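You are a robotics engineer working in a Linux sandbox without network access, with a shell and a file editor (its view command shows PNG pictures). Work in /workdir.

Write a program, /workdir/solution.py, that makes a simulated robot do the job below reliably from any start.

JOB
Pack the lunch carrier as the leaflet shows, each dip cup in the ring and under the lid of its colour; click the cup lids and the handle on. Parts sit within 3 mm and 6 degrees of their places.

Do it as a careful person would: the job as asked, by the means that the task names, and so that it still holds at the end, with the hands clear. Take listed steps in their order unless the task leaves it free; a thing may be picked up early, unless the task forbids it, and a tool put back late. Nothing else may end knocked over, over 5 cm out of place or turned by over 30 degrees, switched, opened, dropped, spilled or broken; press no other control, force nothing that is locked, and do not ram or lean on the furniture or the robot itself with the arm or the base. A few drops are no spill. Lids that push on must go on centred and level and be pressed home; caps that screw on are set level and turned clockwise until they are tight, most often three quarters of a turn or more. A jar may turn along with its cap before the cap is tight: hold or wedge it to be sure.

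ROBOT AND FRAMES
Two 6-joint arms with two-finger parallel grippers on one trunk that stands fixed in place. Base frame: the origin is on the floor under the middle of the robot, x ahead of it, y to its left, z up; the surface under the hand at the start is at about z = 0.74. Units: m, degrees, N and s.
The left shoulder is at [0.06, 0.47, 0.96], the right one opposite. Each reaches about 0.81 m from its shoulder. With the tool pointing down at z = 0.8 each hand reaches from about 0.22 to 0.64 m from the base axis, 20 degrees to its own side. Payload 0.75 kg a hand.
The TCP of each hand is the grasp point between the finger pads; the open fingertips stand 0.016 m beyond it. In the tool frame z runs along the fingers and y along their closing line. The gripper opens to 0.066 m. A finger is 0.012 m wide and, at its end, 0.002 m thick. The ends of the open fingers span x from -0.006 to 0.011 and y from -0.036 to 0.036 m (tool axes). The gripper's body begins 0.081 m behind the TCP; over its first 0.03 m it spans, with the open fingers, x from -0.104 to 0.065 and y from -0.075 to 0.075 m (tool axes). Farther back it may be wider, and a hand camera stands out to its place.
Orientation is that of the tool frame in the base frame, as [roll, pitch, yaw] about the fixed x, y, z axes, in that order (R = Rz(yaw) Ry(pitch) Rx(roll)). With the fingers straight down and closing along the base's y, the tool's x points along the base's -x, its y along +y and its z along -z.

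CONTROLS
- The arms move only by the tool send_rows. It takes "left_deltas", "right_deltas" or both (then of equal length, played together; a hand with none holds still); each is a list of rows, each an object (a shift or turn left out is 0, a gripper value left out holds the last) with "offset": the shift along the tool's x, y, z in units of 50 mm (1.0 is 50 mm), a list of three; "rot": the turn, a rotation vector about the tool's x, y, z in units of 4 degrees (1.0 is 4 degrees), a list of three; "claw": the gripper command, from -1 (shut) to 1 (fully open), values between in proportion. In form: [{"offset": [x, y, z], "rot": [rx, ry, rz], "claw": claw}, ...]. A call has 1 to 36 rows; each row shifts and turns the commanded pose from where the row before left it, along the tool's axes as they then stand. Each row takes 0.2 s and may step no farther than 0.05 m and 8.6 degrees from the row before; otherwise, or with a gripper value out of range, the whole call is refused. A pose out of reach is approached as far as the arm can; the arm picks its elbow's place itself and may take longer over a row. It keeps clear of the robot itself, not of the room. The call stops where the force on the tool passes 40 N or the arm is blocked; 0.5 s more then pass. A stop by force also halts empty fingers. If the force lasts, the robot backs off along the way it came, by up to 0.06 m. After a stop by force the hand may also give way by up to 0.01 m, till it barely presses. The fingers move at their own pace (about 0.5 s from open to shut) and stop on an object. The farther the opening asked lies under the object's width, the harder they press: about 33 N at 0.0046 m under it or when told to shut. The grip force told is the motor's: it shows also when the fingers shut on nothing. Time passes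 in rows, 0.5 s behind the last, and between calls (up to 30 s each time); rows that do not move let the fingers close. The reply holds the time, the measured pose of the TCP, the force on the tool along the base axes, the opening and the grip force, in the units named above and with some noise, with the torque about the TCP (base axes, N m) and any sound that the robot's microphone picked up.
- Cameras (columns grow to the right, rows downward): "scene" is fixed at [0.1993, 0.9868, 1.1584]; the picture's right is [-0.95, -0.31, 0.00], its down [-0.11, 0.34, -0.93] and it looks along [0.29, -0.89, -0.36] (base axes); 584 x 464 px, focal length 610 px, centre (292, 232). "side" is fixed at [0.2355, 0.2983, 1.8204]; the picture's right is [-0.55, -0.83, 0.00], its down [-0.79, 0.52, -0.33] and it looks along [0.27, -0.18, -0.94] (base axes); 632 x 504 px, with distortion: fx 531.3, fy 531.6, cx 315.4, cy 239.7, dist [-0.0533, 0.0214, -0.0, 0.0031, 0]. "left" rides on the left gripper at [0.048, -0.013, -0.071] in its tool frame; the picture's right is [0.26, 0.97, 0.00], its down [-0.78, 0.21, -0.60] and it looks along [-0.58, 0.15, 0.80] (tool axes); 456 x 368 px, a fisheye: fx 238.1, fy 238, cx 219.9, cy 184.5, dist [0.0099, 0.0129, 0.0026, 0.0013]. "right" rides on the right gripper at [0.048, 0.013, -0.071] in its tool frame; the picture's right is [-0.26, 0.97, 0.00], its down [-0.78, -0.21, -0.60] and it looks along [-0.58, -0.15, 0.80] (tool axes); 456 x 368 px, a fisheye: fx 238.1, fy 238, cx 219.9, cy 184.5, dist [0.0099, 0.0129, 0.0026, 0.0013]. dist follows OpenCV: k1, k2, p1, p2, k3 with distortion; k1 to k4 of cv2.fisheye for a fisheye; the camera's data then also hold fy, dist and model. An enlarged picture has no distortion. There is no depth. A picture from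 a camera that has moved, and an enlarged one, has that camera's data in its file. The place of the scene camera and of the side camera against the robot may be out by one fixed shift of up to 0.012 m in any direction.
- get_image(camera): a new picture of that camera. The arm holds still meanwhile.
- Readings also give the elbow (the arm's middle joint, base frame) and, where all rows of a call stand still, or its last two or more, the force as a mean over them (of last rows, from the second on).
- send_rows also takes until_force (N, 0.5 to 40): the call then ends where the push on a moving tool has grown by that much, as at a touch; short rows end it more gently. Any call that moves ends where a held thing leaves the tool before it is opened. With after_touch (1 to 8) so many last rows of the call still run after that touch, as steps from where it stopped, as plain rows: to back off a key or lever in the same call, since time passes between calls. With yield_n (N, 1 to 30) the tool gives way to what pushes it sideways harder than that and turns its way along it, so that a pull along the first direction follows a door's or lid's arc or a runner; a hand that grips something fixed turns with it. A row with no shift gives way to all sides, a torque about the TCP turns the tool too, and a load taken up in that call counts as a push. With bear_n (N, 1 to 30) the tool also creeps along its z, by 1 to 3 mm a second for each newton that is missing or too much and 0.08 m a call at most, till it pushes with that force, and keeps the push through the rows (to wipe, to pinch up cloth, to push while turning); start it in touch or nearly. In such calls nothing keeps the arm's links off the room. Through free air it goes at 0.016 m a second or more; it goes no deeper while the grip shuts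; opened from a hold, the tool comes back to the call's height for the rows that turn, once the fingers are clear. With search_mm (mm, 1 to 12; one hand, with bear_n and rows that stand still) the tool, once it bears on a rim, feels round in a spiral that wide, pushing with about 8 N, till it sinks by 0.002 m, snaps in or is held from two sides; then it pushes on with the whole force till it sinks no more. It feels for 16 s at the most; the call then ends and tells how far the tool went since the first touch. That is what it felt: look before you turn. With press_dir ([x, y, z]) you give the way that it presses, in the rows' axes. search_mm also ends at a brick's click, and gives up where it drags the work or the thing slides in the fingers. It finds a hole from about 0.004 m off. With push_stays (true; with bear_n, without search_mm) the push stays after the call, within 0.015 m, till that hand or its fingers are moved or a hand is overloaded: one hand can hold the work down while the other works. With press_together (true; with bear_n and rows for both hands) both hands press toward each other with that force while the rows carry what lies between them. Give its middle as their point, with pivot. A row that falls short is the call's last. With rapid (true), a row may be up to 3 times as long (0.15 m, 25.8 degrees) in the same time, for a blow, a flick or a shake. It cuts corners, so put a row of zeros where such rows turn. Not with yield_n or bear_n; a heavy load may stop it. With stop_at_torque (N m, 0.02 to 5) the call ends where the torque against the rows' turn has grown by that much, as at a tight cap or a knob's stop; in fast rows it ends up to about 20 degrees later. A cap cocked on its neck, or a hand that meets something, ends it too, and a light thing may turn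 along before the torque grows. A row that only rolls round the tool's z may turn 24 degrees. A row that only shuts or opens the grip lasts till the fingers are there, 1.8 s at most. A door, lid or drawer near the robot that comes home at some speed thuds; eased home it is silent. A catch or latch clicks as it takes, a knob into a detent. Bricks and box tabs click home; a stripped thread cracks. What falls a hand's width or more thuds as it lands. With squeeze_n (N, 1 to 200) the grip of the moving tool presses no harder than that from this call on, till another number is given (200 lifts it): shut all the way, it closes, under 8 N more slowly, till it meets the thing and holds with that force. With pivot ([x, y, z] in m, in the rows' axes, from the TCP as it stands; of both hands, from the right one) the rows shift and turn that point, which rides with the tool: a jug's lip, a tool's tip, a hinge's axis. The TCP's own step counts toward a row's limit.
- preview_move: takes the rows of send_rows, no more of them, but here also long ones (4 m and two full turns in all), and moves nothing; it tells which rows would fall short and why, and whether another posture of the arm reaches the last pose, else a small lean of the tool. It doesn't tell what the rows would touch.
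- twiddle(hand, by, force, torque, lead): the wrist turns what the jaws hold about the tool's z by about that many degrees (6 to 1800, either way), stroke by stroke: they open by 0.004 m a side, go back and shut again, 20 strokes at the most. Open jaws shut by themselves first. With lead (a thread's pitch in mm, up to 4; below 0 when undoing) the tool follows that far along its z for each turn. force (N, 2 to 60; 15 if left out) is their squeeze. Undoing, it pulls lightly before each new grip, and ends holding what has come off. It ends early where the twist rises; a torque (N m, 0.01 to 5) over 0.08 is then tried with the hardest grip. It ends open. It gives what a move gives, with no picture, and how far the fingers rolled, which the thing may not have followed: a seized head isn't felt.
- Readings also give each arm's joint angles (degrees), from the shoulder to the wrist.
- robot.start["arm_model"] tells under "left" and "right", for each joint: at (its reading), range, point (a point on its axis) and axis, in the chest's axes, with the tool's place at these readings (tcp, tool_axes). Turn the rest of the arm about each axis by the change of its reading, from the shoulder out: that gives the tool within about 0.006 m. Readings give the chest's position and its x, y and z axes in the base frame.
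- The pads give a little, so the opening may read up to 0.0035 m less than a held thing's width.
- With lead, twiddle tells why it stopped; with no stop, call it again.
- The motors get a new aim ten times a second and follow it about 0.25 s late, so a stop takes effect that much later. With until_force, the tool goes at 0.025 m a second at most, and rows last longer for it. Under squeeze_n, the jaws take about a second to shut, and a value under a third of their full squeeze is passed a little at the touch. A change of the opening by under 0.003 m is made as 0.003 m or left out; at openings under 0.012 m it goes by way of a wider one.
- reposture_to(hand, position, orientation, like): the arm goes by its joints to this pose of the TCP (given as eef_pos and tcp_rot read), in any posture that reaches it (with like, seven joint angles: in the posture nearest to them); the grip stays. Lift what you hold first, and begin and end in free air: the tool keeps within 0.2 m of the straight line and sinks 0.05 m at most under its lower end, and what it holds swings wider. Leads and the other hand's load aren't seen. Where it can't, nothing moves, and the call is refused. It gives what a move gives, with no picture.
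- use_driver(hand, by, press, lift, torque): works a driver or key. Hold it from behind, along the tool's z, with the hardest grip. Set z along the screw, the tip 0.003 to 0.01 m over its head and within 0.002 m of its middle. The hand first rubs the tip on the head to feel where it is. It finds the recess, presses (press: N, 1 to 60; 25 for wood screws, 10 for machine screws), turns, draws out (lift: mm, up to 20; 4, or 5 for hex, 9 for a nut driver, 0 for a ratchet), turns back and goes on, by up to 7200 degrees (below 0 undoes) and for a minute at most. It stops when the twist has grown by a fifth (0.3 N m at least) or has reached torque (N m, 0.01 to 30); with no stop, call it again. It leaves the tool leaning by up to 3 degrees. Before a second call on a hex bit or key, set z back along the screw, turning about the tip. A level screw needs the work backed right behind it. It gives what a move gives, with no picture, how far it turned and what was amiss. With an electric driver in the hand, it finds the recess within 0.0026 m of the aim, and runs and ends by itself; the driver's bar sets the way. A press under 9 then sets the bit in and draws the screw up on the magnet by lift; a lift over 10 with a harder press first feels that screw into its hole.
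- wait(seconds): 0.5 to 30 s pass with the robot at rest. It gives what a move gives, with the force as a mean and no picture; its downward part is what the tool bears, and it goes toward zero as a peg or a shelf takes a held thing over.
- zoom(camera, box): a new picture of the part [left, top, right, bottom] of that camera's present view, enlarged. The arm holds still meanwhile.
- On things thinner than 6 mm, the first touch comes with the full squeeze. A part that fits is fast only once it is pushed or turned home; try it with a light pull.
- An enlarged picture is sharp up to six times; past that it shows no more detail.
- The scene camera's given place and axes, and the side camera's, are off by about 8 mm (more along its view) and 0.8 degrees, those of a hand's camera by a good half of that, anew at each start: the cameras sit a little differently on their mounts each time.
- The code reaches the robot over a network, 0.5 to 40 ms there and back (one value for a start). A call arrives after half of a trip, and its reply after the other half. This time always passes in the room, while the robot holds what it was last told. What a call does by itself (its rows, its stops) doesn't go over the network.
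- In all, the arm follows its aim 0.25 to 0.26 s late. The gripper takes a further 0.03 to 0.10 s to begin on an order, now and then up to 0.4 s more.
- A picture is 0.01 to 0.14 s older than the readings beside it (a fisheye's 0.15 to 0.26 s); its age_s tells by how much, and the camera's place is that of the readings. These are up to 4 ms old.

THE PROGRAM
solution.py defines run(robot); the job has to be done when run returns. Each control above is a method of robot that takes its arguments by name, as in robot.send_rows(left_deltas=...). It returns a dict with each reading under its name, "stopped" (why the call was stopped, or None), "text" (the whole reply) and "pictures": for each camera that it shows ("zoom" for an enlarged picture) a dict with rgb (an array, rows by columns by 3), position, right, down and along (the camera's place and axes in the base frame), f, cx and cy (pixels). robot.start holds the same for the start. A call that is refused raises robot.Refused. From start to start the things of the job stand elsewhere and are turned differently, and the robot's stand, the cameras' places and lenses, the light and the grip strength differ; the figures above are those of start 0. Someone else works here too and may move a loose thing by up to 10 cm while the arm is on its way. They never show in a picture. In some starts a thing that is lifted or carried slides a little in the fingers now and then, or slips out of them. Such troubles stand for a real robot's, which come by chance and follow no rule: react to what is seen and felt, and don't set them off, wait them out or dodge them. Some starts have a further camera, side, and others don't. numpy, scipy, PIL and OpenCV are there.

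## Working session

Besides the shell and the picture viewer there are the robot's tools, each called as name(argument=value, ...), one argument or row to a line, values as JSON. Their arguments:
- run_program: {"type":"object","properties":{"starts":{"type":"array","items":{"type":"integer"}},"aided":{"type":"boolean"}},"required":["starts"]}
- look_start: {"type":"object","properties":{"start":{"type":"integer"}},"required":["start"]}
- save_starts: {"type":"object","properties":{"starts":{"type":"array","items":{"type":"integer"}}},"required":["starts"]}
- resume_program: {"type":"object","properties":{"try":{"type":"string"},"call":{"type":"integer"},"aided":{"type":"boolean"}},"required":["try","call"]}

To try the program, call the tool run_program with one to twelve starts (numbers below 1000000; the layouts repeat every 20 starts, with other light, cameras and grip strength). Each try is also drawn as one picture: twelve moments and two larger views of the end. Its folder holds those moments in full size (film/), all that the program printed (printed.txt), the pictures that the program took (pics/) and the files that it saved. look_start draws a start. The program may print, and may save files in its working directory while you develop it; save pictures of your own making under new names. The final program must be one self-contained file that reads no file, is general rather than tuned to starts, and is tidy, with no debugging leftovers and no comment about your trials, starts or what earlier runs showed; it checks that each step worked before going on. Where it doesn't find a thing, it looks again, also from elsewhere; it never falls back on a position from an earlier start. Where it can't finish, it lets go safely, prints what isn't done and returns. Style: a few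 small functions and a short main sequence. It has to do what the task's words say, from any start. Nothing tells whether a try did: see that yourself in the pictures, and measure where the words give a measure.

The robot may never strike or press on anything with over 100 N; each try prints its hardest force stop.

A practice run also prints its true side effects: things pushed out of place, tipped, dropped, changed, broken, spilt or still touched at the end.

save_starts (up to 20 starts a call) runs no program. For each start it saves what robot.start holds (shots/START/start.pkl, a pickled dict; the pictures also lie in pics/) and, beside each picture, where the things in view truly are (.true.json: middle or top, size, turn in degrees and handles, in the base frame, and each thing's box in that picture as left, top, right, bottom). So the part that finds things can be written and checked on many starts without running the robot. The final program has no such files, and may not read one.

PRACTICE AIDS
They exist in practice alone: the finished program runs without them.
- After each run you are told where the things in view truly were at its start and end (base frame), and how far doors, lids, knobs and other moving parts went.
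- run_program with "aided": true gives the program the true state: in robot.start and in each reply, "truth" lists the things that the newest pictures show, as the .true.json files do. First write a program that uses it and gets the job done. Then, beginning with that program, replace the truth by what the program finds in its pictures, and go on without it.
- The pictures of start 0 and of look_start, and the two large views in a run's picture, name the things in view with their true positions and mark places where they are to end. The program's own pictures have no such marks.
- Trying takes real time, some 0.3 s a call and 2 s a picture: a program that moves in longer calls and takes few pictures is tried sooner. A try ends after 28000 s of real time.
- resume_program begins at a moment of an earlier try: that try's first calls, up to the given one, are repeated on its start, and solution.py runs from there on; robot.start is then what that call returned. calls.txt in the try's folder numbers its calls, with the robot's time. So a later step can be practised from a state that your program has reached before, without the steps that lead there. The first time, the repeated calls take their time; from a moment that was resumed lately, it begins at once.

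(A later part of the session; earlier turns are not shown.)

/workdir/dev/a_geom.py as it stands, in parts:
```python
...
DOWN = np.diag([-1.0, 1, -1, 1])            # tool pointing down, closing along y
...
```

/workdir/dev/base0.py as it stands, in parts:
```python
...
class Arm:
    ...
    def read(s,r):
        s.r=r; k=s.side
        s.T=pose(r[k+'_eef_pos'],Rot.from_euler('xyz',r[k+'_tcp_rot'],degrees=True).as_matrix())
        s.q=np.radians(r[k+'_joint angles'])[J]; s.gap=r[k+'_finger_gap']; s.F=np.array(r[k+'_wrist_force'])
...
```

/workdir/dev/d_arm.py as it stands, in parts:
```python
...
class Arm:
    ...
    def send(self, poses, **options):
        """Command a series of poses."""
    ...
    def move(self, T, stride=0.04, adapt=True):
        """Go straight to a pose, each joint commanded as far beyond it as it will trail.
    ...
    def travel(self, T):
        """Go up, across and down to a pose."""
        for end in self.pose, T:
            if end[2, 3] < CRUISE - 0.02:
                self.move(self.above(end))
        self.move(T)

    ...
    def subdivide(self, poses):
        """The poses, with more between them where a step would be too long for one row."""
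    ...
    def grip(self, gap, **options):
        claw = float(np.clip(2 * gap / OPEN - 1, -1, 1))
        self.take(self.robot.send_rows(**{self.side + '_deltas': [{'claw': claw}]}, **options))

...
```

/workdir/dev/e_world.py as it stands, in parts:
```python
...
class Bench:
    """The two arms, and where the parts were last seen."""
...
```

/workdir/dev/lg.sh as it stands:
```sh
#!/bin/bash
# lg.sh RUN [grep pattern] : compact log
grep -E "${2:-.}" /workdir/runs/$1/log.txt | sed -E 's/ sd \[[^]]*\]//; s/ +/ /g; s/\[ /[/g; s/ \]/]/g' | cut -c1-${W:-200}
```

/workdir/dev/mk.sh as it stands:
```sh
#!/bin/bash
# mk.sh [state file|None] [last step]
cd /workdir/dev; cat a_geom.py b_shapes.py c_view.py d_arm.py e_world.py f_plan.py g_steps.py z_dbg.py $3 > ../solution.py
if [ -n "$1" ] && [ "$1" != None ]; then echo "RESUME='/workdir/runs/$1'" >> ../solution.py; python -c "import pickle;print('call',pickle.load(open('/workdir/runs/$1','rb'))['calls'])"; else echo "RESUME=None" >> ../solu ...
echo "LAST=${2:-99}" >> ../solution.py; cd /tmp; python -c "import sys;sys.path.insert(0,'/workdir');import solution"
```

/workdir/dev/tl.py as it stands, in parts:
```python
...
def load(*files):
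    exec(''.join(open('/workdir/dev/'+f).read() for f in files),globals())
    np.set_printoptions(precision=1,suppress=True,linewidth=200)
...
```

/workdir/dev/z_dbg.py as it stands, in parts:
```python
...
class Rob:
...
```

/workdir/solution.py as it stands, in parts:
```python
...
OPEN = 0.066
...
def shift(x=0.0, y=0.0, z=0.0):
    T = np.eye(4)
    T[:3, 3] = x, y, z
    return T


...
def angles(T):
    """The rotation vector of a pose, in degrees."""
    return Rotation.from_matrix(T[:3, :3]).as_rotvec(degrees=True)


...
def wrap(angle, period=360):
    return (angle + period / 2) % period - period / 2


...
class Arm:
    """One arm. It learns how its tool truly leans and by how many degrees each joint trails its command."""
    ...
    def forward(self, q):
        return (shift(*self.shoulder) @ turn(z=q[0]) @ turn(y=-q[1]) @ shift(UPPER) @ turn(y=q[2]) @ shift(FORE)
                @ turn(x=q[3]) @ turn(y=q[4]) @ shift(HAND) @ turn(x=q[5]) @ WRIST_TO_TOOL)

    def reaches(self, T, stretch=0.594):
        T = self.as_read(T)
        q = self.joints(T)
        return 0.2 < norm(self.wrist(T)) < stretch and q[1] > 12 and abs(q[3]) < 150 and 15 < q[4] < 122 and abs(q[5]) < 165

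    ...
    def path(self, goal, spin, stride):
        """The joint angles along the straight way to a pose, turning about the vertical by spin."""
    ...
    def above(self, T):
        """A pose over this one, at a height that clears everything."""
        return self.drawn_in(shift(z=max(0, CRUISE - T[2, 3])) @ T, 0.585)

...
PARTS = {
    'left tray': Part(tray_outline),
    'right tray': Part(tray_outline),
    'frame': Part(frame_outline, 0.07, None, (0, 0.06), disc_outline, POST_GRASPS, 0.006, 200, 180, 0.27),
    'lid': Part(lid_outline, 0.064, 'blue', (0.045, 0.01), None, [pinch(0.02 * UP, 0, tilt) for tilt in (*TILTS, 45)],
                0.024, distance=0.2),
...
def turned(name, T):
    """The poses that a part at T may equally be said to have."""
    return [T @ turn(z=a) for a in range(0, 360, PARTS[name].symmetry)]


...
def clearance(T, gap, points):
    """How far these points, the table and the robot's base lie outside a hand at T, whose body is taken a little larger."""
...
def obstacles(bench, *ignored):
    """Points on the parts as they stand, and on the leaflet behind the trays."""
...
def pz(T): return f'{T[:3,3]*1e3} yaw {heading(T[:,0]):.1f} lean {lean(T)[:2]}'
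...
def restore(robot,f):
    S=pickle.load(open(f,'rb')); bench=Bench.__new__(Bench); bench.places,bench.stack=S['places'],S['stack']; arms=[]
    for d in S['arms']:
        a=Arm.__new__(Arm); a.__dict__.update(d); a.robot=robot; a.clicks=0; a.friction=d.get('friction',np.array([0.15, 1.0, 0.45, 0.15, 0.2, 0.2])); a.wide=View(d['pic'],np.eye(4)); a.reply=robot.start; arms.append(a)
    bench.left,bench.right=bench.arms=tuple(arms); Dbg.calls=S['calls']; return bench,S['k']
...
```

resume_program(
  try="024_start1",
  call=420,
  aided=true,
)

```text
start 1: the program ran to its end; ended at 887 s after 202 calls; force stops 0; side effects: baon cup lid2 is still touched; picture: runs/025_start1/film.png
truly, at the start (base frame, m): carrier frame middle [0.486, 0.112, 0.824], turned -5.0 degrees; blue rice tin middle [0.35, 0.43, 0.769], turned -90.0 degrees; red adobo tin middle [0.51, 0.43, 0.769], turned -90.0 degrees; yellow dip tin middle [0.333, -0.108, 0.769], turned -84.0 degrees; red dip cup middle [0.572, 0.309, 0.757], turned 117.0 degrees; yellow dip cup middle [0.322, 0.306, 0.757], turned -108.0 degrees; green dip cup middle [0.465, 0.285, 0.757], turned -90.0 degrees; carrier lid middle [0.508, -0.125, 0.759], turned 83.0 degrees; red cup lid middle [0.397, 0.285, 0.749], turned -90.0 degrees; yellow cup lid middle [0.426, -0.373, 0.745], turned -71.0 degrees; green cup lid middle [0.543, -0.248, 0.749], turned -170.0 degrees; carrier handle middle [0.339, -0.294, 0.755], turned 118.0 degrees; carrier lid tray middle [0.43, -0.19, 0.748], turned -90.0 degrees; rice and adobo tray middle [0.43, 0.38, 0.746], turned -90.0 degrees
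truly, at the end (base frame, m): carrier frame middle [0.285, 0.041, 0.824], turned 4.0 degrees; blue rice tin middle [0.284, 0.041, 0.772], turned -177.0 degrees; red adobo tin middle [0.285, 0.041, 0.817], turned -177.0 degrees; yellow dip tin middle [0.286, 0.041, 0.862], turned 4.0 degrees; red dip cup middle [0.258, 0.021, 0.858], turned -5.0 degrees; yellow dip cup middle [0.284, 0.074, 0.858], turned 18.0 degrees; green dip cup middle [0.316, 0.025, 0.858], turned 137.0 degrees; carrier lid middle [0.508, -0.125, 0.759], turned 84.0 degrees; red cup lid middle [0.258, 0.021, 0.871], turned 152.0 degrees; yellow cup lid middle [0.284, 0.074, 0.871], turned 13.0 degrees; green cup lid middle [0.322, 0.024, 0.874], turned 151.0 degrees; carrier handle middle [0.339, -0.294, 0.755], turned 118.0 degrees; carrier lid tray middle [0.43, -0.19, 0.748], turned -90.0 degrees; rice and adobo tray middle [0.431, 0.38, 0.746], turned -90.0 degrees; lunch carrier leaflet middle [0.722, 0.11, 0.873], turned -92.0 degrees
step 10 Failed('the green cap is not seen in the hand')
```

```bash
cd /workdir/dev; W=420 ./lg.sh 025_start1 'RES|ERROR|HEARD'; cat > t_stiff.py <<'E'
import sys,pickle,numpy as np
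sys.path.insert(0,'/workdir')
import solution as S
from solution import *
np.set_printoptions(precision=2,suppress=True)
W=sum((pickle.load(open(f'/workdir/runs/{r}/wr.pkl','rb')) for r in sys.argv[1:]),[])
for side in 'left','right':
    a=Arm.__new__(Arm); a.shoulder=np.zeros(3)
    X=[];Y=[]
    for w in W:
        if w['arm']!=side: continue
        T=a.forward(w['q']); tau=[]
        for j in range(6):
            d=np.zeros(6); d[j]=1e-3; T2=a.forward(w['q']+d)
            v=(T2[:3,3]-T[:3,3])/np.radians(1e-3); om=angles(T2@inv(T))/1e-3
            tau.append(v@w['F']+om@w['M'])
        X.append(wrap(w['cmd']-w['q'])); Y.append(tau)
    if not X: continue
    X=np.array(X);Y=np.array(Y)
    for j in range(6):
        A=np.c_[X[:,j],np.ones(len(X))]; c=np.linalg.lstsq(A,Y[:,j],rcond=None)[0]
        print(side,j,'Nm/deg',c,'rms',np.std(Y[:,j]-A@c).round(3),'range',X[:,j].min().round(2),X[:,j].max().round(2),len(X))
E
python t_stiff.py 025_start1
```

```text
[450 663s] RES 0 at10 [4.6 2.6 11.5] | land [4.7 0.4 5.] 0 T [317. 26. 877.] tilt 4 8.5 > [2.7 -0.6 4.6] 13 T [317. 26. 875.] tilt 13 6.0 | land [6.4 1.1 6.9] 1 T [318. 26. 877.] tilt 0 3.2 > [6.7 1.5 8.] 1 T [318. 26. 879.] tilt 1 0.2 cup [313. 29. 858.] tilt 0 clicks 0
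[466 684s] RES 1 at10 [-0.1 2.7 10.6] | land [1.6 0.7 9.4] 1 T [316. 29. 879.] tilt 1 9.9 > [0.8 0.6 1.9] 1 T [315. 29. 872.] tilt 0 7.2 | land [-0. 1.1 1.6] 0 T [314. 30. 871.] tilt 0 7.9 > [-0.6 1. 2.] 1 T [314. 30. 872.] tilt 1 8.9 cup [314. 30. 858.] tilt 0 clicks 0
[482 704s] RES 2 at10 [0.6 0.1 9.4] | land [0. -3.2 3.1] 1 T [313. 27. 874.] tilt 1 3.3 > [0.8 -5.1 2.4] 1 T [313. 25. 873.] tilt 1 2.2 | land [0.7 -2.8 1.1] 0 T [314. 27. 872.] tilt 0 7.5 > [1.3 -1.3 1.2] 1 T [315. 28. 872.] tilt 0 8.0 cup [315. 28. 858.] tilt 0 clicks 0
[498 725s] RES 3 at10 [2.8 1.9 9.5] | land [2.8 2.1 6.4] 1 T [318. 30. 877.] tilt 1 7.2 > [2.5 -1. 2.2] 5 T [317. 27. 873.] tilt 5 4.6 | land [2. -0.6 1.4] 0 T [315. 28. 872.] tilt 1 -0.9 > [2.5 -0. 2.9] 1 T [316. 29. 873.] tilt 1 -1.6 cup [315. 28. 859.] tilt 3 clicks 0
[514 746s] RES 4 at10 [-2. 0.2 9.7] | land [-0.7 -0.3 5.3] 0 T [315. 29. 876.] tilt 0 5.7 > [-1.2 -1. 1.4] 1 T [314. 29. 872.] tilt 0 2.9 | land [-0.5 -0.6 1.3] 1 T [315. 28. 872.] tilt 1 2.9 > [1.2 -2.4 2.2] 1 T [316. 26. 873.] tilt 1 2.5 cup [315. 27. 859.] tilt 2 clicks 0
[530 766s] RES 5 at10 [1.3 -1.5 10.1] | land [4.1 -2.8 8.3] 1 T [317. 23. 879.] tilt 1 5.3 > [7.4 -4. 6.1] 1 T [319. 21. 877.] tilt 3 1.6 | land [6.8 -3.1 6.] 1 T [319. 22. 877.] tilt 1 5.6 > [3.2 -2.3 5.] 1 T [316. 24. 877.] tilt 4 3.1 cup [314. 26. 858.] tilt 0 clicks 0
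[546 787s] RES 6 at10 [0.4 2.3 10.8] | land [2.1 1.7 6.8] 0 T [317. 28. 877.] tilt 1 8.7 > [2.5 1. 2.] 1 T [317. 27. 872.] tilt 2 4.1 | land [2.4 0.8 1.5] 0 T [316. 27. 872.] tilt 1 5.6 > [2.2 0.4 1.2] 1 T [316. 27. 871.] tilt 0 6.9 cup [316. 27. 858.] tilt 0 clicks 0
[562 808s] RES 7 at10 [-0. -1.2 10.4] | land [0.3 -1.4 6.] 0 T [316. 26. 876.] tilt 0 8.7 > [0.4 -1.7 1.6] 1 T [316. 25. 872.] tilt 2 5.3 | land [0.3 -1.7 1.3] 0 T [315. 26. 872.] tilt 1 7.8 > [-0.1 -1.9 1.6] 0 T [315. 26. 872.] tilt 0 7.4 cup [315. 26. 858.] tilt 0 clicks 0
[578 830s] RES 8 at10 [3.3 1. 9.2] | land [4.3 -0.1 6.] 0 T [319. 25. 877.] tilt 1 8.0 > [-2.2 0.3 5.6] 12 T [318. 25. 875.] tilt 12 6.0 | land [2.6 -2.9 12.1] 1 T [321. 22. 879.] tilt 5 18.7 > [2.6 -1.3 12.7] 1 T [321. 22. 880.] tilt 4 18.1 cup [316. 25. 859.] tilt 0 clicks 0
[594 853s] RES 9 at10 [5. -1.6 20.6] | land [16.1 -1.8 9.5] 19 T [322. 21. 885.] tilt 24 13.8 > [16.9 -1.7 9.4] 17 T [323. 20. 885.] tilt 24 12.7 | land [1.3 1.3 2.] 1 T [314. 25. 881.] tilt 11 5.6 > [-1.9 -0.9 6.7] 5 T [316. 23. 879.] tilt 4 4.4 cup [315. 25. 858.] tilt 0 clicks 0
[610 873s] RES 10 at10 [-0. -2.1 8.2] | land [1.2 -2. 6.5] 0 T [316. 23. 877.] tilt 0 7.8 > [1.3 -1.1 1.] 0 T [316. 24. 872.] tilt 1 4.0 | land [1.9 -0.9 0.9] 0 T [317. 24. 871.] tilt 0 10.8 > [2.2 -1. 0.9] 0 T [317. 24. 872.] tilt 0 7.6 cup [316. 24. 858.] tilt 0 clicks 0
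[622 887s] ERROR Traceback (most recent call last):
left 0 Nm/deg [-0.27 -0.16] rms 0.514 range -0.8 0.47 91
left 1 Nm/deg [-2.58  2.25] rms 1.432 range -1.12 2.31 91
left 2 Nm/deg [-3.72  1.  ] rms 1.311 range -0.96 1.51 91
left 3 Nm/deg [-0.18  0.13] rms 0.386 range -2.15 2.39 91
left 4 Nm/deg [-0.1  -0.01] rms 0.965 range -0.9 0.74 91
left 5 Nm/deg [ 0.01 -0.01] rms 0.044 range -1.65 0.82 91
```

```bash
cd /workdir/dev; for s in 0 1 2 3; do ./lg.sh 024_start$s 'examine<scan' | awk '$0 ~ /q 0\.[6-9]/' | sed -E 's/ lean.*\| true/ true/; s/examine<scan//; s/ tilt.*foot/ foot/' ; echo; done; cat t_plan.py
```

```text
[5 4s] fit#2  left tray q 0.73 [523.1 430.3 734.9] yaw -1.6 true [530. 430. 746.] yaw -90.0 foot [0.74, 0.753]
[6 4s] fit#3  frame q 0.80 [491.2 150.5 738.3] yaw 66.5 true [491. 145. 824.] yaw -113.0 foot [0.74, 0.908]
[7 4s] fit#4  blue tin q 0.69 [432.1 -59.3 743.] yaw 90.3 true [450. 480. 769.] yaw -90.0 foot [0.744, 0.794]
[8 4s] fit#5  red tin q 0.76 [432.1 -59.2 743.2] yaw 90.3 true [610. 480. 769.] yaw -90.0 foot [0.744, 0.794]
[9 4s] fit#6  red cap q 0.74 [454.6 358.5 739.5] yaw -0.0 true [453. 353. 749.] yaw 71.0 foot [0.744, 0.755]
[10 4s] fit#7  red cup q 0.84 [632.6 301.4 740.8] yaw 0.0 true [631. 297. 757.] yaw 140.0 foot [0.744, 0.771]
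[11 4s] fit#8  yellow cup q 0.86 [385.2 340.9 745.] yaw -0.0 true [386. 337. 757.] yaw 89.0 foot [0.744, 0.771]
[12 4s] fit#9  green cup q 0.86 [558.9 361.6 741.6] yaw -0.0 true [558. 357. 757.] yaw 140.0 foot [0.744, 0.771]
[15 11s] fit#10  blue tin q 0.72 [448.8 481.8 744.4] yaw 90.0 true [450. 480. 769.] yaw -90.0 foot [0.744, 0.794]
[16 11s] fit#11  red tin q 0.70 [432.2 -60. 744.1] yaw 90.3 true [610. 480. 769.] yaw -90.0 foot [0.744, 0.794]
[19 16s] fit#12  red tin q 0.72 [609.2 481.5 743.9] yaw 90.0 true [610. 480. 769.] yaw -90.0 foot [0.744, 0.794]
[24 23s] fit#14  right tray q 0.74 [529. -129.4 742.8] yaw -1.0 true [530. -140. 748.] yaw -90.0 foot [0.74, 0.756]
[25 23s] fit#15  lid q 0.72 [589. -86.1 746.2] yaw -0.0 true [595. -90. 759.] yaw 1.0 foot [0.744, 0.775]
[26 23s] fit#16  handle q 0.65 [467.4 -234.2 748.7] yaw -0.7 true [475. -240. 775.] yaw 0.0 foot [0.744, 0.805]
[27 23s] fit#17  yellow tin q 0.73 [427.4 -60. 745.3] yaw 90.1 true [433. -64. 769.] yaw 90.0 foot [0.744, 0.794]
[28 23s] fit#18  yellow cap q 0.77 [600. -321.3 737.4] yaw 0.0 true [600. -322. 745.] yaw 6.0 foot [0.74, 0.751]
[29 23s] fit#19  green cap q 0.74 [676.3 -236. 740.3] yaw -0.0 true [673. -237. 749.] yaw -16.0 foot [0.744, 0.755]

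[6 5s] fit#2  left tray q 0.76 [427.5 391.2 739.9] yaw -0.3 true [430. 380. 746.] yaw -90.0 foot [0.74, 0.753]
[8 5s] fit#4  blue tin q 0.71 [349.1 432.3 742.7] yaw 90.0 true [350. 430. 769.] yaw -90.0 foot [0.744, 0.794]
[9 5s] fit#5  red tin q 0.69 [332.6 -102.8 742.1] yaw 96.0 true [510. 430. 769.] yaw -90.0 foot [0.744, 0.794]
[10 5s] fit#6  red tin q 0.67 [510.3 433.7 740.9] yaw 90.0 true [510. 430. 769.] yaw -90.0 foot [0.744, 0.794]
[11 5s] fit#7  red cap q 0.63 [398. 289.1 739.6] yaw -0.0 true [397. 285. 749.] yaw -90.0 foot [0.744, 0.755]
[12 5s] fit#8  red cup q 0.84 [573.8 313.2 739.2] yaw -0.0 true [572. 309. 757.] yaw 117.0 foot [0.744, 0.771]
[13 5s] fit#9  yellow cup q 0.85 [321.8 309.9 744.1] yaw -0.0 true [322. 306. 757.] yaw -108.0 foot [0.744, 0.771]
[14 5s] fit#10  green cup q 0.86 [465.2 289. 741.4] yaw -0.0 true [465. 285. 757.] yaw -90.0 foot [0.744, 0.771]
[17 13s] fit#11  frame q 0.74 [485. 115.5 741.1] yaw 173.9 true [486. 112. 824.] yaw -5.0 foot [0.74, 0.908]
[18 13s] fit#12  red tin q 0.69 [509.3 432. 742.7] yaw 90.0 true [510. 430. 769.] yaw -90.0 foot [0.744, 0.794]
[23 20s] fit#14  right tray q 0.79 [422.8 -179.3 737.6] yaw 1.4 true [430. -190. 748.] yaw -90.0 foot [0.74, 0.756]
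[24 20s] fit#15  lid q 0.75 [505.2 -125.2 746.2] yaw -0.0 true [508. -125. 759.] yaw 83.0 foot [0.744, 0.775]
[26 20s] fit#17  yellow tin q 0.76 [331. -108.2 745.2] yaw 96.0 true [333. -108. 769.] yaw -84.0 foot [0.744, 0.794]
[27 20s] fit#18  yellow cap q 0.72 [424.8 -375.7 738.1] yaw 0.0 true [426. -373. 745.] yaw -71.0 foot [0.74, 0.751]
[28 20s] fit#19  green cap q 0.70 [544.9 -251.4 738.6] yaw 0.0 true [543. -248. 749.] yaw -170.0 foot [0.744, 0.755]
[31 26s] fit#20  lid q 0.79 [505.8 -125.1 746.] yaw -0.0 true [508. -125. 759.] yaw 83.0 foot [0.744, 0.775]
[36 33s] fit#21  yellow tin q 0.72 [329.8 -107.6 745.3] yaw 96.0 true [333. -108. 769.] yaw -84.0 foot [0.744, 0.794]

[5 4s] fit#2  left tray q 0.68 [530.5 427.8 742.2] yaw 4.6 true [530. 430. 746.] yaw -90.0 foot [0.74, 0.753]
[6 4s] fit#3  frame q 0.80 [448.7 130. 738.2] yaw 64.4 true [455. 142. 824.] yaw -116.0 foot [0.74, 0.908]
[8 4s] fit#5  blue tin q 0.61 [446.8 -102.1 743.7] yaw 90.5 true [427. 517. 769.] yaw 166.0 foot [0.744, 0.794]
[10 4s] fit#7  red tin q 0.74 [446. -103.2 743.2] yaw 89.9 true [610. 480. 769.] yaw -90.0 foot [0.744, 0.794]
[11 4s] fit#8  red cap q 0.75 [494.9 310.7 737.1] yaw -0.0 true [496. 319. 749.] yaw -111.0 foot [0.744, 0.755]
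[12 4s] fit#9  red cup q 0.75 [726.5 441.8 731.8] yaw -0.0 true [725. 448. 754.] yaw 37.0 foot [0.74, 0.767]
[13 4s] fit#10  yellow cup q 0.86 [391.8 331.6 743.5] yaw -0.0 true [396. 341. 757.] yaw -180.0 foot [0.744, 0.771]
[14 4s] fit#11  green cup q 0.86 [562.7 326.4 739.5] yaw -0.0 true [565. 335. 757.] yaw -90.0 foot [0.744, 0.771]
[17 12s] fit#12  blue tin q 0.74 [424.7 508.6 742.1] yaw 165.6 true [427. 517. 769.] yaw 166.0 foot [0.744, 0.794]
[18 12s] fit#13  red tin q 0.67 [608.7 472.2 741.6] yaw 90.2 true [610. 480. 769.] yaw -90.0 foot [0.744, 0.794]
[23 20s] fit#15  right tray q 0.76 [530.7 -135.8 741.3] yaw 2.8 true [530. -140. 748.] yaw -90.0 foot [0.74, 0.756]
[24 20s] fit#16  lid q 0.70 [609.2 -92.1 743.3] yaw -0.0 true [610. -90. 759.] yaw -90.0 foot [0.744, 0.775]
[25 20s] fit#17  handle q 0.60 [472.6 -240.6 746.8] yaw -0.5 true [475. -240. 775.] yaw 0.0 foot [0.744, 0.805]
[26 20s] fit#18  yellow tin q 0.73 [448.9 -97.1 744.2] yaw 90.1 true [450. -95. 769.] yaw -90.0 foot [0.744, 0.794]
[27 20s] fit#19  yellow cap q 0.76 [601.8 -243.4 739.5] yaw 0.0 true [595. -238. 749.] yaw -90.0 foot [0.744, 0.755]
[28 20s] fit#20  green cap q 0.72 [659.4 -266.6 737.8] yaw 0.0 true [650. -260. 749.] yaw 97.0 foot [0.744, 0.755]

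[6 5s] fit#2  left tray q 0.80 [412.6 363.1 730.3] yaw 2.8 true [430. 380. 746.] yaw -90.0 foot [0.74, 0.753]
[7 5s] fit#3  frame q 0.83 [389.9 92.6 741.6] yaw 124.7 true [397. 97. 824.] yaw -55.0 foot [0.74, 0.908]
[8 5s] fit#4  blue tin q 0.74 [344.5 427.5 744.5] yaw 90.1 true [350. 430. 769.] yaw -90.0 foot [0.744, 0.794]
[9 5s] fit#5  red tin q 0.69 [505.7 428.9 744.] yaw 90.4 true [510. 430. 769.] yaw -90.0 foot [0.744, 0.794]
[10 5s] fit#6  red cap q 0.64 [393.6 283.5 741.5] yaw -0.0 true [397. 285. 749.] yaw -90.0 foot [0.744, 0.755]
[11 5s] fit#7  red cup q 0.86 [556.1 288.3 743.5] yaw -0.0 true [560. 290. 757.] yaw 3.0 foot [0.744, 0.771]
[12 5s] fit#8  yellow cup q 0.87 [282.1 264.8 745.3] yaw 0.0 true [287. 267. 757.] yaw -143.0 foot [0.744, 0.771]
[13 5s] fit#9  green cup q 0.86 [460.6 283.1 743.8] yaw -0.0 true [465. 285. 757.] yaw -90.0 foot [0.744, 0.771]
[21 18s] fit#12  right tray q 0.81 [447. -174.6 744.5] yaw 1.8 true [430. -190. 748.] yaw -90.0 foot [0.74, 0.756]
[22 18s] fit#13  lid q 0.75 [518. -98.1 744.9] yaw -0.0 true [520. -106. 759.] yaw -83.0 foot [0.744, 0.775]
[23 18s] fit#14  handle q 0.61 [373. -280.7 746.9] yaw -1.0 true [375. -290. 775.] yaw 0.0 foot [0.744, 0.805]
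[24 18s] fit#15  yellow tin q 0.73 [333.1 -157.7 744.3] yaw 87.3 true [335. -166. 769.] yaw 87.0 foot [0.744, 0.794]
[25 18s] fit#16  yellow cap q 0.76 [437.7 -376.2 735.4] yaw 0.0 true [435. -377. 745.] yaw -77.0 foot [0.74, 0.751]
[26 18s] fit#17  green cap q 0.70 [573.1 -295.3 739.9] yaw -0.0 true [568. -298. 749.] yaw -79.0 foot [0.744, 0.755]
[29 23s] fit#18  lid q 0.77 [520.5 -102.1 745.2] yaw -0.0 true [520. -106. 759.] yaw -83.0 foot [0.744, 0.775]

import sys; sys.path.insert(0,'/workdir/dev')
exec(open('/workdir/dev/tl.py').read()); load('a_geom.py','b_shapes.py','c_view.py','d_arm.py','e_world.py','f_plan.py','g_steps.py')
from lay import layout as truth
TRUE={'left tray':'rice and adobo tray','right tray':'carrier lid tray','frame':'carrier frame','lid':'carrier lid','handle':'carrier handle','blue tin':'blue rice tin','red tin':'red adobo tin','yellow tin':'yellow dip tin',**{c+' cup':c+' dip cup' for c in COLOURS},**{c+' cap':c+' cup lid' for c in COLOURS}}
class R: pass
def bench_of(s):
    r=R(); r.start=pickle.load(open(f'/workdir/shots/{s}/start.pkl','rb')); b=Bench(r); D=truth(s)
    for n,t in TRUE.items():
        if t not in D: D[t]={**D['carrier lid tray']}; D[t]['centre']=np.add(D[t]['centre'],(0,.57,0))
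        t=D[t]; T=shift(*t['centre'][:2],t['foot_top_z'][0])@turn(z=t['yaw'])
        if 'tray' in n: T=shift(*T[:3,3])
        if n=='handle' and t['tilt']>45: T=T@shift(y=-.022)@LYING
        b.places[n]=T
    return b
def tl_(T): return np.degrees(np.arccos(np.clip(-T[2,2],-1,1)))
def pick_up(b,arm,name,st,g):
    b.last=(arm,name,st,g); p=obstacles(b,name); del b.places[name]
    out.append(f"{name[0]+name.split()[-1][:3]}:{arm.side[0].upper()}{tl_(st@g):.0f}({clearance(st@g,PARTS[name].width+.016,p)*1e3:.0f})")
def set_down(b,arm,goal):
    _,name,st,g=b.last; out[-1]+=f'->{goal[0,3]:.2f},{goal[1,3]:.2f}({clearance(goal@g,PARTS[name].width+.007,obstacles(b))*1e3:.0f})'; b.places[name]=goal
def bring(b,name,goals,lift,*ign,watch=False):
    arm,goal=fetch(b,name,goals,lift,*ign); g=b.last[3]; out[-1]+=f'{tl_(goal@g):.0f}({clearance(goal@g,PARTS[name].width+.007,obstacles(b,*ign))*1e3:.0f})'; b.places[name]=goal
    if watch:
        hand=np.concatenate([apply(T,HAND_POINTS) for T in (shift(z=lift)@goal@g,goal@g)]); T=lookout(b.other(arm),apply(b.places['frame'],.15*UP),hand)
        out[-1]+=f'w{clearance(T,OPEN,hand)*1e3:.0f}'
facing_out=lambda T:[T@turn(z=a) for a in (0,-12,12,-24,24)]
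LID_SEAT,HANDLE_SEAT=SEATS['lid'],SEATS['handle']
def attempt(f,*a,**k):
    try: f(*a,**k)
    except Failed as e: out.append('!!'+str(e).upper())
if __name__=='__main__':
  for s in map(int,sys.argv[1:]):
    t0=time.time(); b=bench_of(s); out=[]; attempt(place_frame,b,'frame'); print(s,*out); out=[]; F=b.places['frame']
    for n in list(SEATS)[:3]: attempt(bring,b,n,turned(n,F@shift(z=SEATS[n])),POST_TOP-SEATS[n]-.0334+.05,watch=True)
    print('   ',*out); keep=dict(b.places)
    for flip in 0,180:
        out=[]; b.places=dict(keep)
        for c,a in zip(COLOURS,(210,90,330)): b.places[c+' ring']=F@turn(z=a+flip)@shift(RING_CIRCLE,0,.104)
        for c in COLOURS: attempt(bring,b,c+' cup',facing_out(b.places[c+' ring']),.075,c+' ring')
        for c in COLOURS: attempt(bring,b,c+' cap',facing_out(b.places[c+' ring']@shift(z=CAP_SEAT)),.065,c+' ring',c+' cup')
        print('   ',*out)
    out=[]; attempt(bring,b,'lid',turned('lid',F@shift(z=LID_SEAT)),.06,watch=True); attempt(bring,b,'handle',turned('handle',F@shift(z=HANDLE_SEAT)),.06,watch=True)
    print('   ',*out,f'{time.time()-t0:.0f}s',flush=True)
```

```bash
cd /workdir/dev; ./lg.sh 024_start2 'plan|STEP|Failed'; cat > /tmp/d1.py <<'E'
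import sys; sys.path.insert(0,'/workdir')
from solution import *
import solution as S
class R: start={}
b,k=restore(R,'/workdir/runs/024_start2/state1.pkl')
for n,T in b.places.items(): print(n,pz(T))
name='green cap'; part=PARTS[name]
b.places['yellow cap']=shift(.4,.5,.744)
for dz in 0,.006:
  pts=obstacles(b,name)
  for g in part.grasps:
    r=[(clearance(shift(z=dz)@T@g,part.width+.016,pts),clearance(shift(z=dz)@T@g@shift(z=-.05),OPEN,pts),b.right.reaches(T@g),b.right.reaches(b.right.above(T@g))) for T in turned(name,b.places[name])]
    print(dz,[f'{a*1e3:.0f}/{c*1e3:.0f}{"" if e else "!"}' for a,c,d,e in r if d])
E
cd /tmp; python /tmp/d1.py
```

```text
[0 0s] STEP 0 survey [] cpu 0
[28 20s] STEP 1 place_frame ('frame',) cpu 13
[28 20s] plan yellow cap 0.1s None
[28 20s] plan yellow cap 0.2s right start [601.9 -243.6 739.5] yaw -45.0 lean [-0. -0.] axis [0.21, 0.0, -0.98] goal [350. 68.4 740.] yaw 45.0 lean [0. 0.] clear 11 6
[47 65s] plan yellow cap 0.2s left start [350. 68.4 740.] yaw -60.0 lean [0. 0.] axis [0.21, 0.0, -0.98] goal [470. 388.4 744.] yaw -30.0 lean [0. 0.] clear 9 14
[68 99s] plan green cap 0.1s None
[68 99s] plan green cap 0.2s None
[68 99s] plan green cap 0.2s None
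[68 99s] plan green cap 0.1s None
[68 99s] plan green cap 0.1s None
[68 99s] plan green cap 0.2s None
[68 99s] plan green cap 0.2s None
[68 99s] plan green cap 0.2s None
[68 99s] plan green cap 0.2s None
 raise Failed(f'no arm can bring the {name} to its place')
<run_path>.Failed: no arm can bring the green cap to its place
left tray [522.9 418.6 733. ] yaw 0.0 lean [0. 0.]
frame [451.5 132.7 738. ] yaw 64.4 lean [ 0. -0.]
red cap [494.6 310.5 737.1] yaw -0.0 lean [-0.  0.]
red cup [725.9 441.6 731.7] yaw 0.0 lean [-0.  0.]
yellow cup [391.6 331.5 743.5] yaw 0.0 lean [-0.  0.]
green cup [562.4 326.4 739.5] yaw 0.0 lean [-0.  0.]
blue tin [425.4 508.9 742.2] yaw 165.6 lean [ 0. -0.]
red tin [607.9 472.7 741.5] yaw 90.2 lean [0. 0.]
right tray [ 527.6 -141.7  740.2] yaw 0.0 lean [ 0. -0.]
lid [609.2 -92.  743.3] yaw -0.0 lean [0. 0.]
handle [ 472.6 -240.6  746.8] yaw -0.5 lean [ 0.4 -1.6]
yellow tin [451.4 -97.8 745. ] yaw 90.1 lean [-0. -0.]
yellow cap [ 601.9 -243.6  739.5] yaw 0.0 lean [-0. -0.]
green cap [ 659.5 -266.8  737.8] yaw 0.0 lean [-0. -0.]
0 []
0 ['-5/24', '-4/24', '-4/26', '-2/25', '-1/25', '-1/24', '-3/25']
0 ['-9/5', '-8/13', '-4/18', '-6/20', '-2/19', '1/20', '-9/5', '-7/4']
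0.006 []
0.006 ['-3/30', '-1/29', '-2/31', '2/30', '2/29', '2/29', '-1/29']
0.006 ['-5/10', '-3/13', '-2/21', '-1/25', '1/24', '5/25', '-7/9', '-3/9']
```

```bash
cd /workdir/runs; grep -H -A2 -E "SHORT|STOPPED" */log.txt | sed -E 's/ +/ /g' | cut -c1-330 | head -40; grep -rl "short by" --include=*.txt . | head; grep -rh "short by" --include=*.txt . | head -8 | cut -c1-400
```

```text
./022_start1/log.txt
./004_start0/printed.txt
left hand out of reach, approached as far as the arm can: row 7 (row 7: the arm would meet the robot's body; short by 0.008 m and 0.0 degrees)
[226.7  77.1 776.1] [-72.1  53.2 107.8  36.5  18.5 -58.4] {'stopped': None, 'text': "left hand would fall short: row 1 (row 1: the arm would meet the robot's body; short by 0.05 m and 0.0 degrees; no clear posture reaches the last pose from here; it does with the tool turned by [2.0, 29.0, -8.0] degrees about the base axes)", 'left hand would fall short': "row 1 (row 1: the arm would meet the robo
[226.7  77.1 806.1] [-72.1  57.9 107.5  29.4  22.7 -50.7] {'stopped': None, 'text': "left hand would fall short: row 1 (row 1: the arm would meet the robot's body; short by 0.02 m and 0.0 degrees; no clear posture reaches the last pose from here; it does with the tool turned by [-19.0, 20.0, -12.0] degrees about the base axes)", 'left hand would fall short': "row 1 (row 1: the arm would meet the r
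[276.7  77.1 766.1] [-64.8  49.5 103.4  30.   16.8 -45.3] {'stopped': None, 'text': "left hand would fall short: row 1 (row 1: the arm would meet the robot's body; short by 0.057 m and 0.0 degrees; another posture of the arm reaches the last pose)", 'left hand would fall short': "row 1 (row 1: the arm would meet the robot's body; short by 0.057 m and 0.0 degrees; another posture of the arm reaches
[226.7 127.1 766.1] [-69.2  56.5 118.5  54.2  12.2 -74.1] {'stopped': None, 'text': "left hand would fall short: row 1 (row 1: the arm would meet the robot's body; short by 0.078 m and 0.0 degrees; no clear posture reaches the last pose from here; it does with the tool turned by [2.0, 29.0, -8.0] degrees about the base axes)", 'left hand would fall short': "row 1 (row 1: the arm would meet the rob
[196.7  77.1 766.1] [-76.8  52.5 109.7  43.7  18.2 -70. ] {'stopped': None, 'text': "left hand would fall short: row 1 (row 1: the arm would meet the robot's body; short by 0.067 m and 0.0 degrees; no clear posture reaches the last pose from here)", 'left hand would fall short': "row 1 (row 1: the arm would meet the robot's body; short by 0.067 m and 0.0 degrees; no clear posture reaches the last 
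[250.   53.6 758. ] [-65.5  40.2  81.9  -0.   48.3  24.5] {'stopped': None, 'text': "left hand would fall short: row 1 (row 1: the arm would meet the robot's body; short by 0.075 m and 47.0 degrees; no clear posture reaches the last pose from here; it does with the tool turned by [0.0, 15.0, 0.0] degrees about the base axes)", 'left hand would fall short': "row 1 (row 1: the arm would meet the rob
[252.4  54.6 758. ] [-65.1  40.2  81.8  -0.   48.4 -20.1] {'stopped': None, 'text': "left hand would fall short: row 1 (row 1: the arm would meet the robot's body; short by 0.074 m and 22.0 degrees; another posture of the arm reaches the last pose)", 'left hand would fall short': "row 1 (row 1: the arm would meet the robot's body; short by 0.074 m and 22.0 degrees; another posture of the arm reach
```

```bash
cd /workdir/runs; grep -B3 -A12 "short by" 004_start0/printed.txt | cut -c1-260 | head -60; cat ../dev/e3.py; grep -n "reposture\|preview" ../dev/*.py | head
```

```text
z-1mm 29.6 [0.4505, 0.4168, 0.9197] [-179.9, -1.2, 179.9] [4.1, -1.1, 0.5] 0.066 0.1 [7.6, 12.6, 0.0, 101.1, 0.3, 67.6, 7.4] None []
taken 0.7527117729187012
dict_keys(['stopped', 'text', 'taken', 'truth', 'pictures'])
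{'stopped': None, 'text': 'left hand would fall short: row 1 (row 1: the arm is stretched; short by 0.112 m and 0.0 degrees; no clear posture reaches the last pose from here)', 'left hand would fall short': 'row 1 (row 1: the arm is stretched; short by 0.112 m
claw0 30.6 [0.4515, 0.4164, 0.9196] [180.0, -0.9, 179.9] [5.2, -0.4, 2.7] 0.0329 0.1 [7.7, 12.6, 0.0, 101.1, 0.2, 67.2, 7.5] None []
claw-1 31.6 [0.4515, 0.4164, 0.9196] [180.0, -0.9, 179.9] [0.1, -0.8, -0.5] 0.0 26.1 [7.7, 12.6, 0.0, 101.1, 0.2, 67.3, 7.5] None []
{'position': array([0.4046, 0.4031, 0.9907]), 'right': array([-0.2535,  0.9673,  0.0034]), 'down': array([0.7854, 0.2038, 0.5845]), 'along': array([ 0.5647,  0.1509, -0.8114]), 'f': 488.8, 'cx': 201.8, 'cy': 238.9, 'age_s': 0.237} (456, 456, 3)
wait 33.2 [0.4514, 0.4164, 0.9197] [180.0, -0.9, 179.9] [0.0, -0.7, -0.5] 0.0 26.0 [7.7, 12.6, 0.0, 101.1, 0.2, 67.3, 7.5] None []
import pickle
def run(robot):
    np.set_printoptions(precision=2,suppress=True,linewidth=200)
    L,R=Arm(robot,'left'),Arm(robot,'right'); pics=[]
    for a,s in((L,1),(R,-1)):
        print(a.side,a.joints(a.read),(a.forward(a.joints(a.read))-a.read).round(5).any())
        a.move(shift(0.36,s*0.3,1.05)@DOWN)
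    for a,s in((L,1),(R,-1)):
        for x,y,z,tilt in((0.36,0.42,1.05,0),(0.36,0.15,1.05,0),(0.52,0.30,1.05,0)):
            a.move(shift(x,s*y if s>0 else -(y-0.12 if y>.2 else 0.1),z)@DOWN); a.send([a.command])
            v=a.look(); pics.append(dict(side=a.side,pic=v.picture,read=a.read.copy(),told=a.told_camera))
            if y==0.42: print(a.find_fingers(), (a.camera@inv(a.told_camera))[:3,3]*1e3, a.camera[:3,3]*1e3)
            pics[-1]['cam']=a.camera
        a.move(shift(0.36,s*0.35,1.05)@DOWN)
    pickle.dump(pics,open('data.pkl','wb'))
    if abs(robot.start['left_eef_pos'][0]*1e4)%3<1.1:
      rng=np.random.default_rng(1)
      for k in range(4):
        T=shift(0.36+rng.uniform(0,.06),0.08+rng.uniform(0,.1),1.0)@turn(z=rng.uniform(-90,90))@DOWN
        for d in [(0,0,0),(0,0,0),(0,0,0),(0,0,0),(.002,0,-.004),(0,0,0),(0,-.002,-.004),(0,0,-.004),(-.001,0,-.004),(0,0,-.004),(0,0,-.004)]:
            T=shift(*d)@T; L.move(T); print(np.array(d)*1e3,(L.pose[:3,3]-T[:3,3])*1e3,angles(L.pose@inv(T)),L.trail.ravel())
../dev/x_prev.py:21:            try: r=robot.preview_move(**{a.side+'_deltas':rows})['text']
```

```bash
cd /workdir/dev; cat > x_sync.py <<'E'
def run(robot):
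    robot=Rob(robot); b=Bench(robot); a=b.left
    def rep(s): print(s,'read-cmd',(a.read[:3,3]-a.command[:3,3])*1e3,angles(a.read@inv(a.command)),'read',a.read[:3,3]*1e3,a.force,'|',a.reply['stopped'],'|',[k for k in a.reply if 'reach' in k or 'short' in k])
    T=shift(.55,.4,1.0)@DOWN
    a.move(T); rep('start'); c=a.command
    a.send(a.subdivide([shift(.13)@c])); rep('far'); print(a.reply['text'][:300])
    a.send(a.subdivide([c])); rep('back')
    a.send(a.subdivide([shift(.13)@c,c])); rep('far and back in one')
    a.send(a.subdivide([shift(.13)@c])); rep('far')
    a.grip(0); rep('grip')
    a.send(a.subdivide([c])); rep('back')
    T=shift(.34,.2,.78)@DOWN
    a.travel(T); rep('low')
    try:
        for k in range(14): a.send([shift(z=-.006)@a.command]); rep('press')
    except Failed as e: rep('stop'); print(a.reply['text'])
    a.send([a.command]); rep('zero')
    a.send([shift(z=.04)@a.command]); rep('up')
    a.move(shift(z=.05)@T); rep('move')
    a.move(shift(z=.1)@T); rep('move')
    a.move(shift(z=.05)@T); rep('move')
E
./mk.sh None 99 x_sync.py
```

```text
(no output)
```

run_program(
  starts=[0],
  aided=true,
)

```text
start 0: the program ran to its end; ended at 34 s after 29 calls; force stops 0; side effects: none; picture: runs/026_start0/film.png
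truly, at the start (base frame, m): carrier frame middle [0.491, 0.145, 0.824], turned -113.0 degrees; blue rice tin middle [0.45, 0.48, 0.769], turned -90.0 degrees; red adobo tin middle [0.61, 0.48, 0.769], turned -90.0 degrees; yellow dip tin middle [0.433, -0.064, 0.769], turned 90.0 degrees; red dip cup middle [0.631, 0.297, 0.757], turned 140.0 degrees; yellow dip cup middle [0.386, 0.337, 0.757], turned 89.0 degrees; green dip cup middle [0.558, 0.357, 0.757], turned 140.0 degrees; carrier lid middle [0.595, -0.09, 0.759], turned 1.0 degrees; red cup lid middle [0.453, 0.353, 0.749], turned 71.0 degrees; yellow cup lid middle [0.6, -0.322, 0.745], turned 6.0 degrees; green cup lid middle [0.673, -0.237, 0.749], turned -16.0 degrees; carrier handle middle [0.475, -0.24, 0.775], turned 0.0 degrees; carrier lid tray middle [0.53, -0.14, 0.748], turned -90.0 degrees; rice and adobo tray middle [0.53, 0.43, 0.746], turned -90.0 degrees
truly, at the end (base frame, m): carrier frame middle [0.491, 0.145, 0.824], turned -113.0 degrees; blue rice tin middle [0.45, 0.48, 0.769], turned -90.0 degrees; red adobo tin middle [0.61, 0.48, 0.769], turned -90.0 degrees; yellow dip tin middle [0.433, -0.064, 0.769], turned 90.0 degrees; red dip cup middle [0.631, 0.297, 0.757], turned 140.0 degrees; yellow dip cup middle [0.386, 0.337, 0.757], turned 89.0 degrees; green dip cup middle [0.558, 0.357, 0.757], turned 140.0 degrees; carrier lid middle [0.595, -0.09, 0.759], turned 1.0 degrees; red cup lid middle [0.453, 0.353, 0.749], turned 71.0 degrees; yellow cup lid middle [0.6, -0.322, 0.745], turned 6.0 degrees; green cup lid middle [0.673, -0.237, 0.749], turned -16.0 degrees; carrier handle middle [0.475, -0.24, 0.775], turned 0.0 degrees; rice and adobo tray middle [0.53,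 0.43, 0.746], turned -90.0 degrees; carrier lid tray middle [0.53, -0.14, 0.748], turned -90.0 degrees
 [-0.2  1.5  0.1] read [484.  400.2 988.4] [14.  -2.6  3.5] | None | []
far read-cmd [-72.8  -1.9  -0.5] [-0.3  0.8  0.3] read [608.8 399.2 998.1] [-10.7  -0.2  -2.2] | None | []
grip read-cmd [-70.1  -2.4   0.4] [-0.5 -0.  -0.1] read [611.5 398.7 999. ] [-1.3  0.8  0.4] | None | []
back read-cmd [-68.    1.2 -10.7] [-0.3  1.6 -0.1] read [483.6 402.3 987.9] [14.4 -2.1  2.5] | None | []
low read-cmd [-71.7   1.1   2.3] [ 0.  -0.1 -0.3] read [275.9 198.9 780.4] [-6.6  7.   4.3] | None | []
press read-cmd [-71.    0.5   2.8] [ 0.  -0.1 -0.3] read [276.6 198.3 774.9] [-6.2  6.7  4. ] | None | []
press read-cmd [-70.3  -0.4   4. ] [-0.1 -0.3 -0.3] read [277.3 197.4 770.1] [-3.5  4.3  4. ] | None | []
press read-cmd [-69.8  -0.8   4.7] [-0.2 -0.4 -0.3] read [277.8 197.  764.8] [-3.7  3.5  4.6] | None | []
press read-cmd [-69.7  -0.5   5.1] [-0.2 -0.3 -0.3] read [277.9 197.3 759.2] [-4.3  3.   3.5] | None | []
press read-cmd [-69.6  -0.9   4.7] [-0.2 -0.4 -0.3] read [278.  196.9 752.8] [-1.7  3.9  3.2] | None | []
press read-cmd [-69.7  -0.4   4.1] [-0.1 -0.3 -0.3] read [277.9 197.4 746.2] [-4.   3.4  4.1] | None | []
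press read-cmd [-70.    0.1   4.5] [-0.1 -0.2 -0.3] read [277.6 197.9 740.6] [-4.6  6.   4.3] | None | []
press read-cmd [-70.1   0.3   4.7] [-0.1 -0.3 -0.3] read [277.5 198.1 734.8] [-4.5  4.7  5. ] | None | []
press read-cmd [-70.1   1.    4.9] [ 0.  -0.2 -0.2] read [277.5 198.8 729. ] [-5.6  4.7  5.2] | None | []
press read-cmd [-70.    1.8   4.5] [ 0.  -0.2 -0.3] read [277.6 199.6 722.6] [-5.7  6.5  5.5] | None | []
press read-cmd [-69.5   1.    3.7] [ 0.  -0.2 -0.3] read [278.1 198.8 715.8] [-4.9  5.9  6. ] | None | []
press read-cmd [-68.9   0.3   4. ] [ 0.  -0.2 -0.3] read [278.7 198.1 710.1] [-5.   6.8  6.1] | None | []
press read-cmd [-68.6  -0.2   4.7] [ 0.  -0.2 -0.3] read [279.  197.6 704.8] [-6.   6.8  6.1] | None | []
press read-cmd [-68.7   0.5   4.4] [ 0.  -0.2 -0.4] read [278.9 198.3 698.5] [-4.7  6.4  6.1] | None | []
zero read-cmd [-68.5   0.3   4.3] [ 0.  -0.2 -0.4] read [279.1 198.1 698.4] [-5.6  5.9  5.8] | None | []
up read-cmd [-67.   -1.3  -7.6] [ 0.4  0.  -0.3] read [280.6 196.5 726.5] [ 5.3 -7.4 -7.3] | None | []
move read-cmd [-72.5   2.8  -8. ] [ 1.   0.5 -0.3] read [279.6 200.4 834.9] [-1.6  1.8 -7.4] | None | []
move read-cmd [-72.1   3.   -8.6] [ 0.9  0.3 -0.2] read [278.9 204.9 870.8] [-1.7  1.6 -6.8] | None | []
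move read-cmd [-72.2   0.1   3.6] [ 0.3 -0.  -0.1] read [285.6 202.3 830.5] [-8.1  7.9  3.2] | None | []
```

```bash
cd /workdir/runs/026_start0; head -12 printed.txt | cut -c1-400; cat calls.txt | head -12 | cut -c1-300; sed -n 1,12p ../004_start0/printed.txt | cut -c1-300;  grep -n "short by\|SHORT" ../022_start1/log.txt | head -3 | cut -c1-300
```

```text
start read-cmd [-1.8 -1.   0.4] [-0.4  0.2  0.3] read [549.8 400.1 999. ] [-19.1   2.8  -6.6] | None | []
far read-cmd [-72.4  -3.   -5.7] [-0.2  1.4  0.3] read [609.2 398.1 992.9] [-3.4 -0.4  0.3] | None | ['left hand out of reach, approached as far as the arm can']
t: 3.7
left_eef_pos: [0.6091, 0.399, 0.9936]
left_tcp_rot: [-179.8, -1.6, -179.8]
left_wrist_force: [-3.4, -0.4, 0.3]
left_ft_torque: [0.1, 0.31, 0.07]
left_finger_gap: 0.066
left_gripper_force: 0.0
left_joint angles: [7.2, 54.1, 0.0, 15.3, 0.5, 112.1, 7.5]
left_elbow: [0.3358, 0.4351, 1.0881]
left 
1 2.7 s send_rows
2 3.7 s send_rows
3 5.1 s send_rows
4 7.2 s send_rows
5 8.7 s send_rows
6 9.8 s send_rows
7 11.3 s send_rows
8 12.7 s send_rows
9 15.2 s send_rows
10 18.0 s send_rows
11 18.7 s send_rows
12 19.5 s send_rows
start 0.0 [0.3582, 0.2168, 1.0698] [179.5, -0.6, 180.0] [-0.8, 0.4, -0.5] 0.066 0.0 [40.4, 6.8, 0.0, 79.6, 0.0, 94.3, 40.3] None ['scene', 'right', 'left', 'side']
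zero 0.8 [0.3582, 0.2165, 1.0699] [179.6, -0.6, 180.0] [-1.4, 1.4, -1.6] 0.066 0.1 [40.4, 6.8, 0.0, 79.6, 0.1, 94.4, 40.3] None []
t: 0.8
left_eef_pos: [0.3582, 0.2165, 1.0699]
left_tcp_rot: [179.6, -0.6, 180.0]
left_wrist_force: [-1.4, 1.4, -1.6]
left_mean force: [-0.48, 0.1, -0.41]
left_ft_torque: [0.01, -0.04, 0.01]
left_finger_gap: 0.066
left_gripper_force: 0.1
left_joint angles: [40.4, 6.8, 0.0, 79.6, 0.1, 94.4, 40.3]
left_elbow: [0.1319, 0.409, 1.2508]
10:left hand out of reach, approached as far as the arm can: row 7 (row 7: the arm would meet the robot's body; short by 0.008 m and 0.0 degrees)
22:[226.7  77.1 776.1] [-72.1  53.2 107.8  36.5  18.5 -58.4] {'stopped': None, 'text': "left hand would fall short: row 1 (row 1: the arm would meet the robot's body; short by 0.05 m and 0.0 degrees; no clear posture reaches the last pose from here; it does with the tool turned by [2.0, 29.0, -8.0] 
23:[226.7  77.1 806.1] [-72.1  57.9 107.5  29.4  22.7 -50.7] {'stopped': None, 'text': "left hand would fall short: row 1 (row 1: the arm would meet the robot's body; short by 0.02 m and 0.0 degrees; no clear posture reaches the last pose from here; it does with the tool turned by [-19.0, 20.0, -12.
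```

```bash
cd /workdir/runs/026_start0; sed -n 12,18p printed.txt | cut -c1-300; grep -n "short by\|SHORT" ../022_start1/log.txt | sed -n 1,3p | cut -c1-500; grep -n "SHORT\|short by" ../02[0-5]*/log.txt | wc -l
```

```text
left 
back read-cmd [-70.1   0.2 -10.3] [-0.1  1.9  0.1] read [481.5 401.3 988.3] [15.1 -2.1  2.3] | None | []
far and back in one read-cmd [-67.6  -0.9 -10.2] [-0.2  1.5  0.1] read [484.  400.2 988.4] [14.  -2.6  3.5] | None | []
far read-cmd [-72.8  -1.9  -0.5] [-0.3  0.8  0.3] read [608.8 399.2 998.1] [-10.7  -0.2  -2.2] | None | []
grip read-cmd [-70.1  -2.4   0.4] [-0.5 -0.  -0.1] read [611.5 398.7 999. ] [-1.3  0.8  0.4] | None | []
back read-cmd [-68.    1.2 -10.7] [-0.3  1.6 -0.1] read [483.6 402.3 987.9] [14.4 -2.1  2.5] | None | []
low read-cmd [-71.7   1.1   2.3] [ 0.  -0.1 -0.3] read [275.9 198.9 780.4] [-6.6  7.   4.3] | None | []
10:left hand out of reach, approached as far as the arm can: row 7 (row 7: the arm would meet the robot's body; short by 0.008 m and 0.0 degrees)
22:[226.7  77.1 776.1] [-72.1  53.2 107.8  36.5  18.5 -58.4] {'stopped': None, 'text': "left hand would fall short: row 1 (row 1: the arm would meet the robot's body; short by 0.05 m and 0.0 degrees; no clear posture reaches the last pose from here; it does with the tool turned by [2.0, 29.0, -8.0] degrees about the base axes)", 'left hand would fall short': "row 1 (row 1: the arm would meet the robot's body; short by 0.05 m and 0.0 degrees; no clear posture reaches the last pose from here; it d
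23:[226.7  77.1 806.1] [-72.1  57.9 107.5  29.4  22.7 -50.7] {'stopped': None, 'text': "left hand would fall short: row 1 (row 1: the arm would meet the robot's body; short by 0.02 m and 0.0 degrees; no clear posture reaches the last pose from here; it does with the tool turned by [-19.0, 20.0, -12.0] degrees about the base axes)", 'left hand would fall short': "row 1 (row 1: the arm would meet the robot's body; short by 0.02 m and 0.0 degrees; no clear posture reaches the last pose from here; i
17
```

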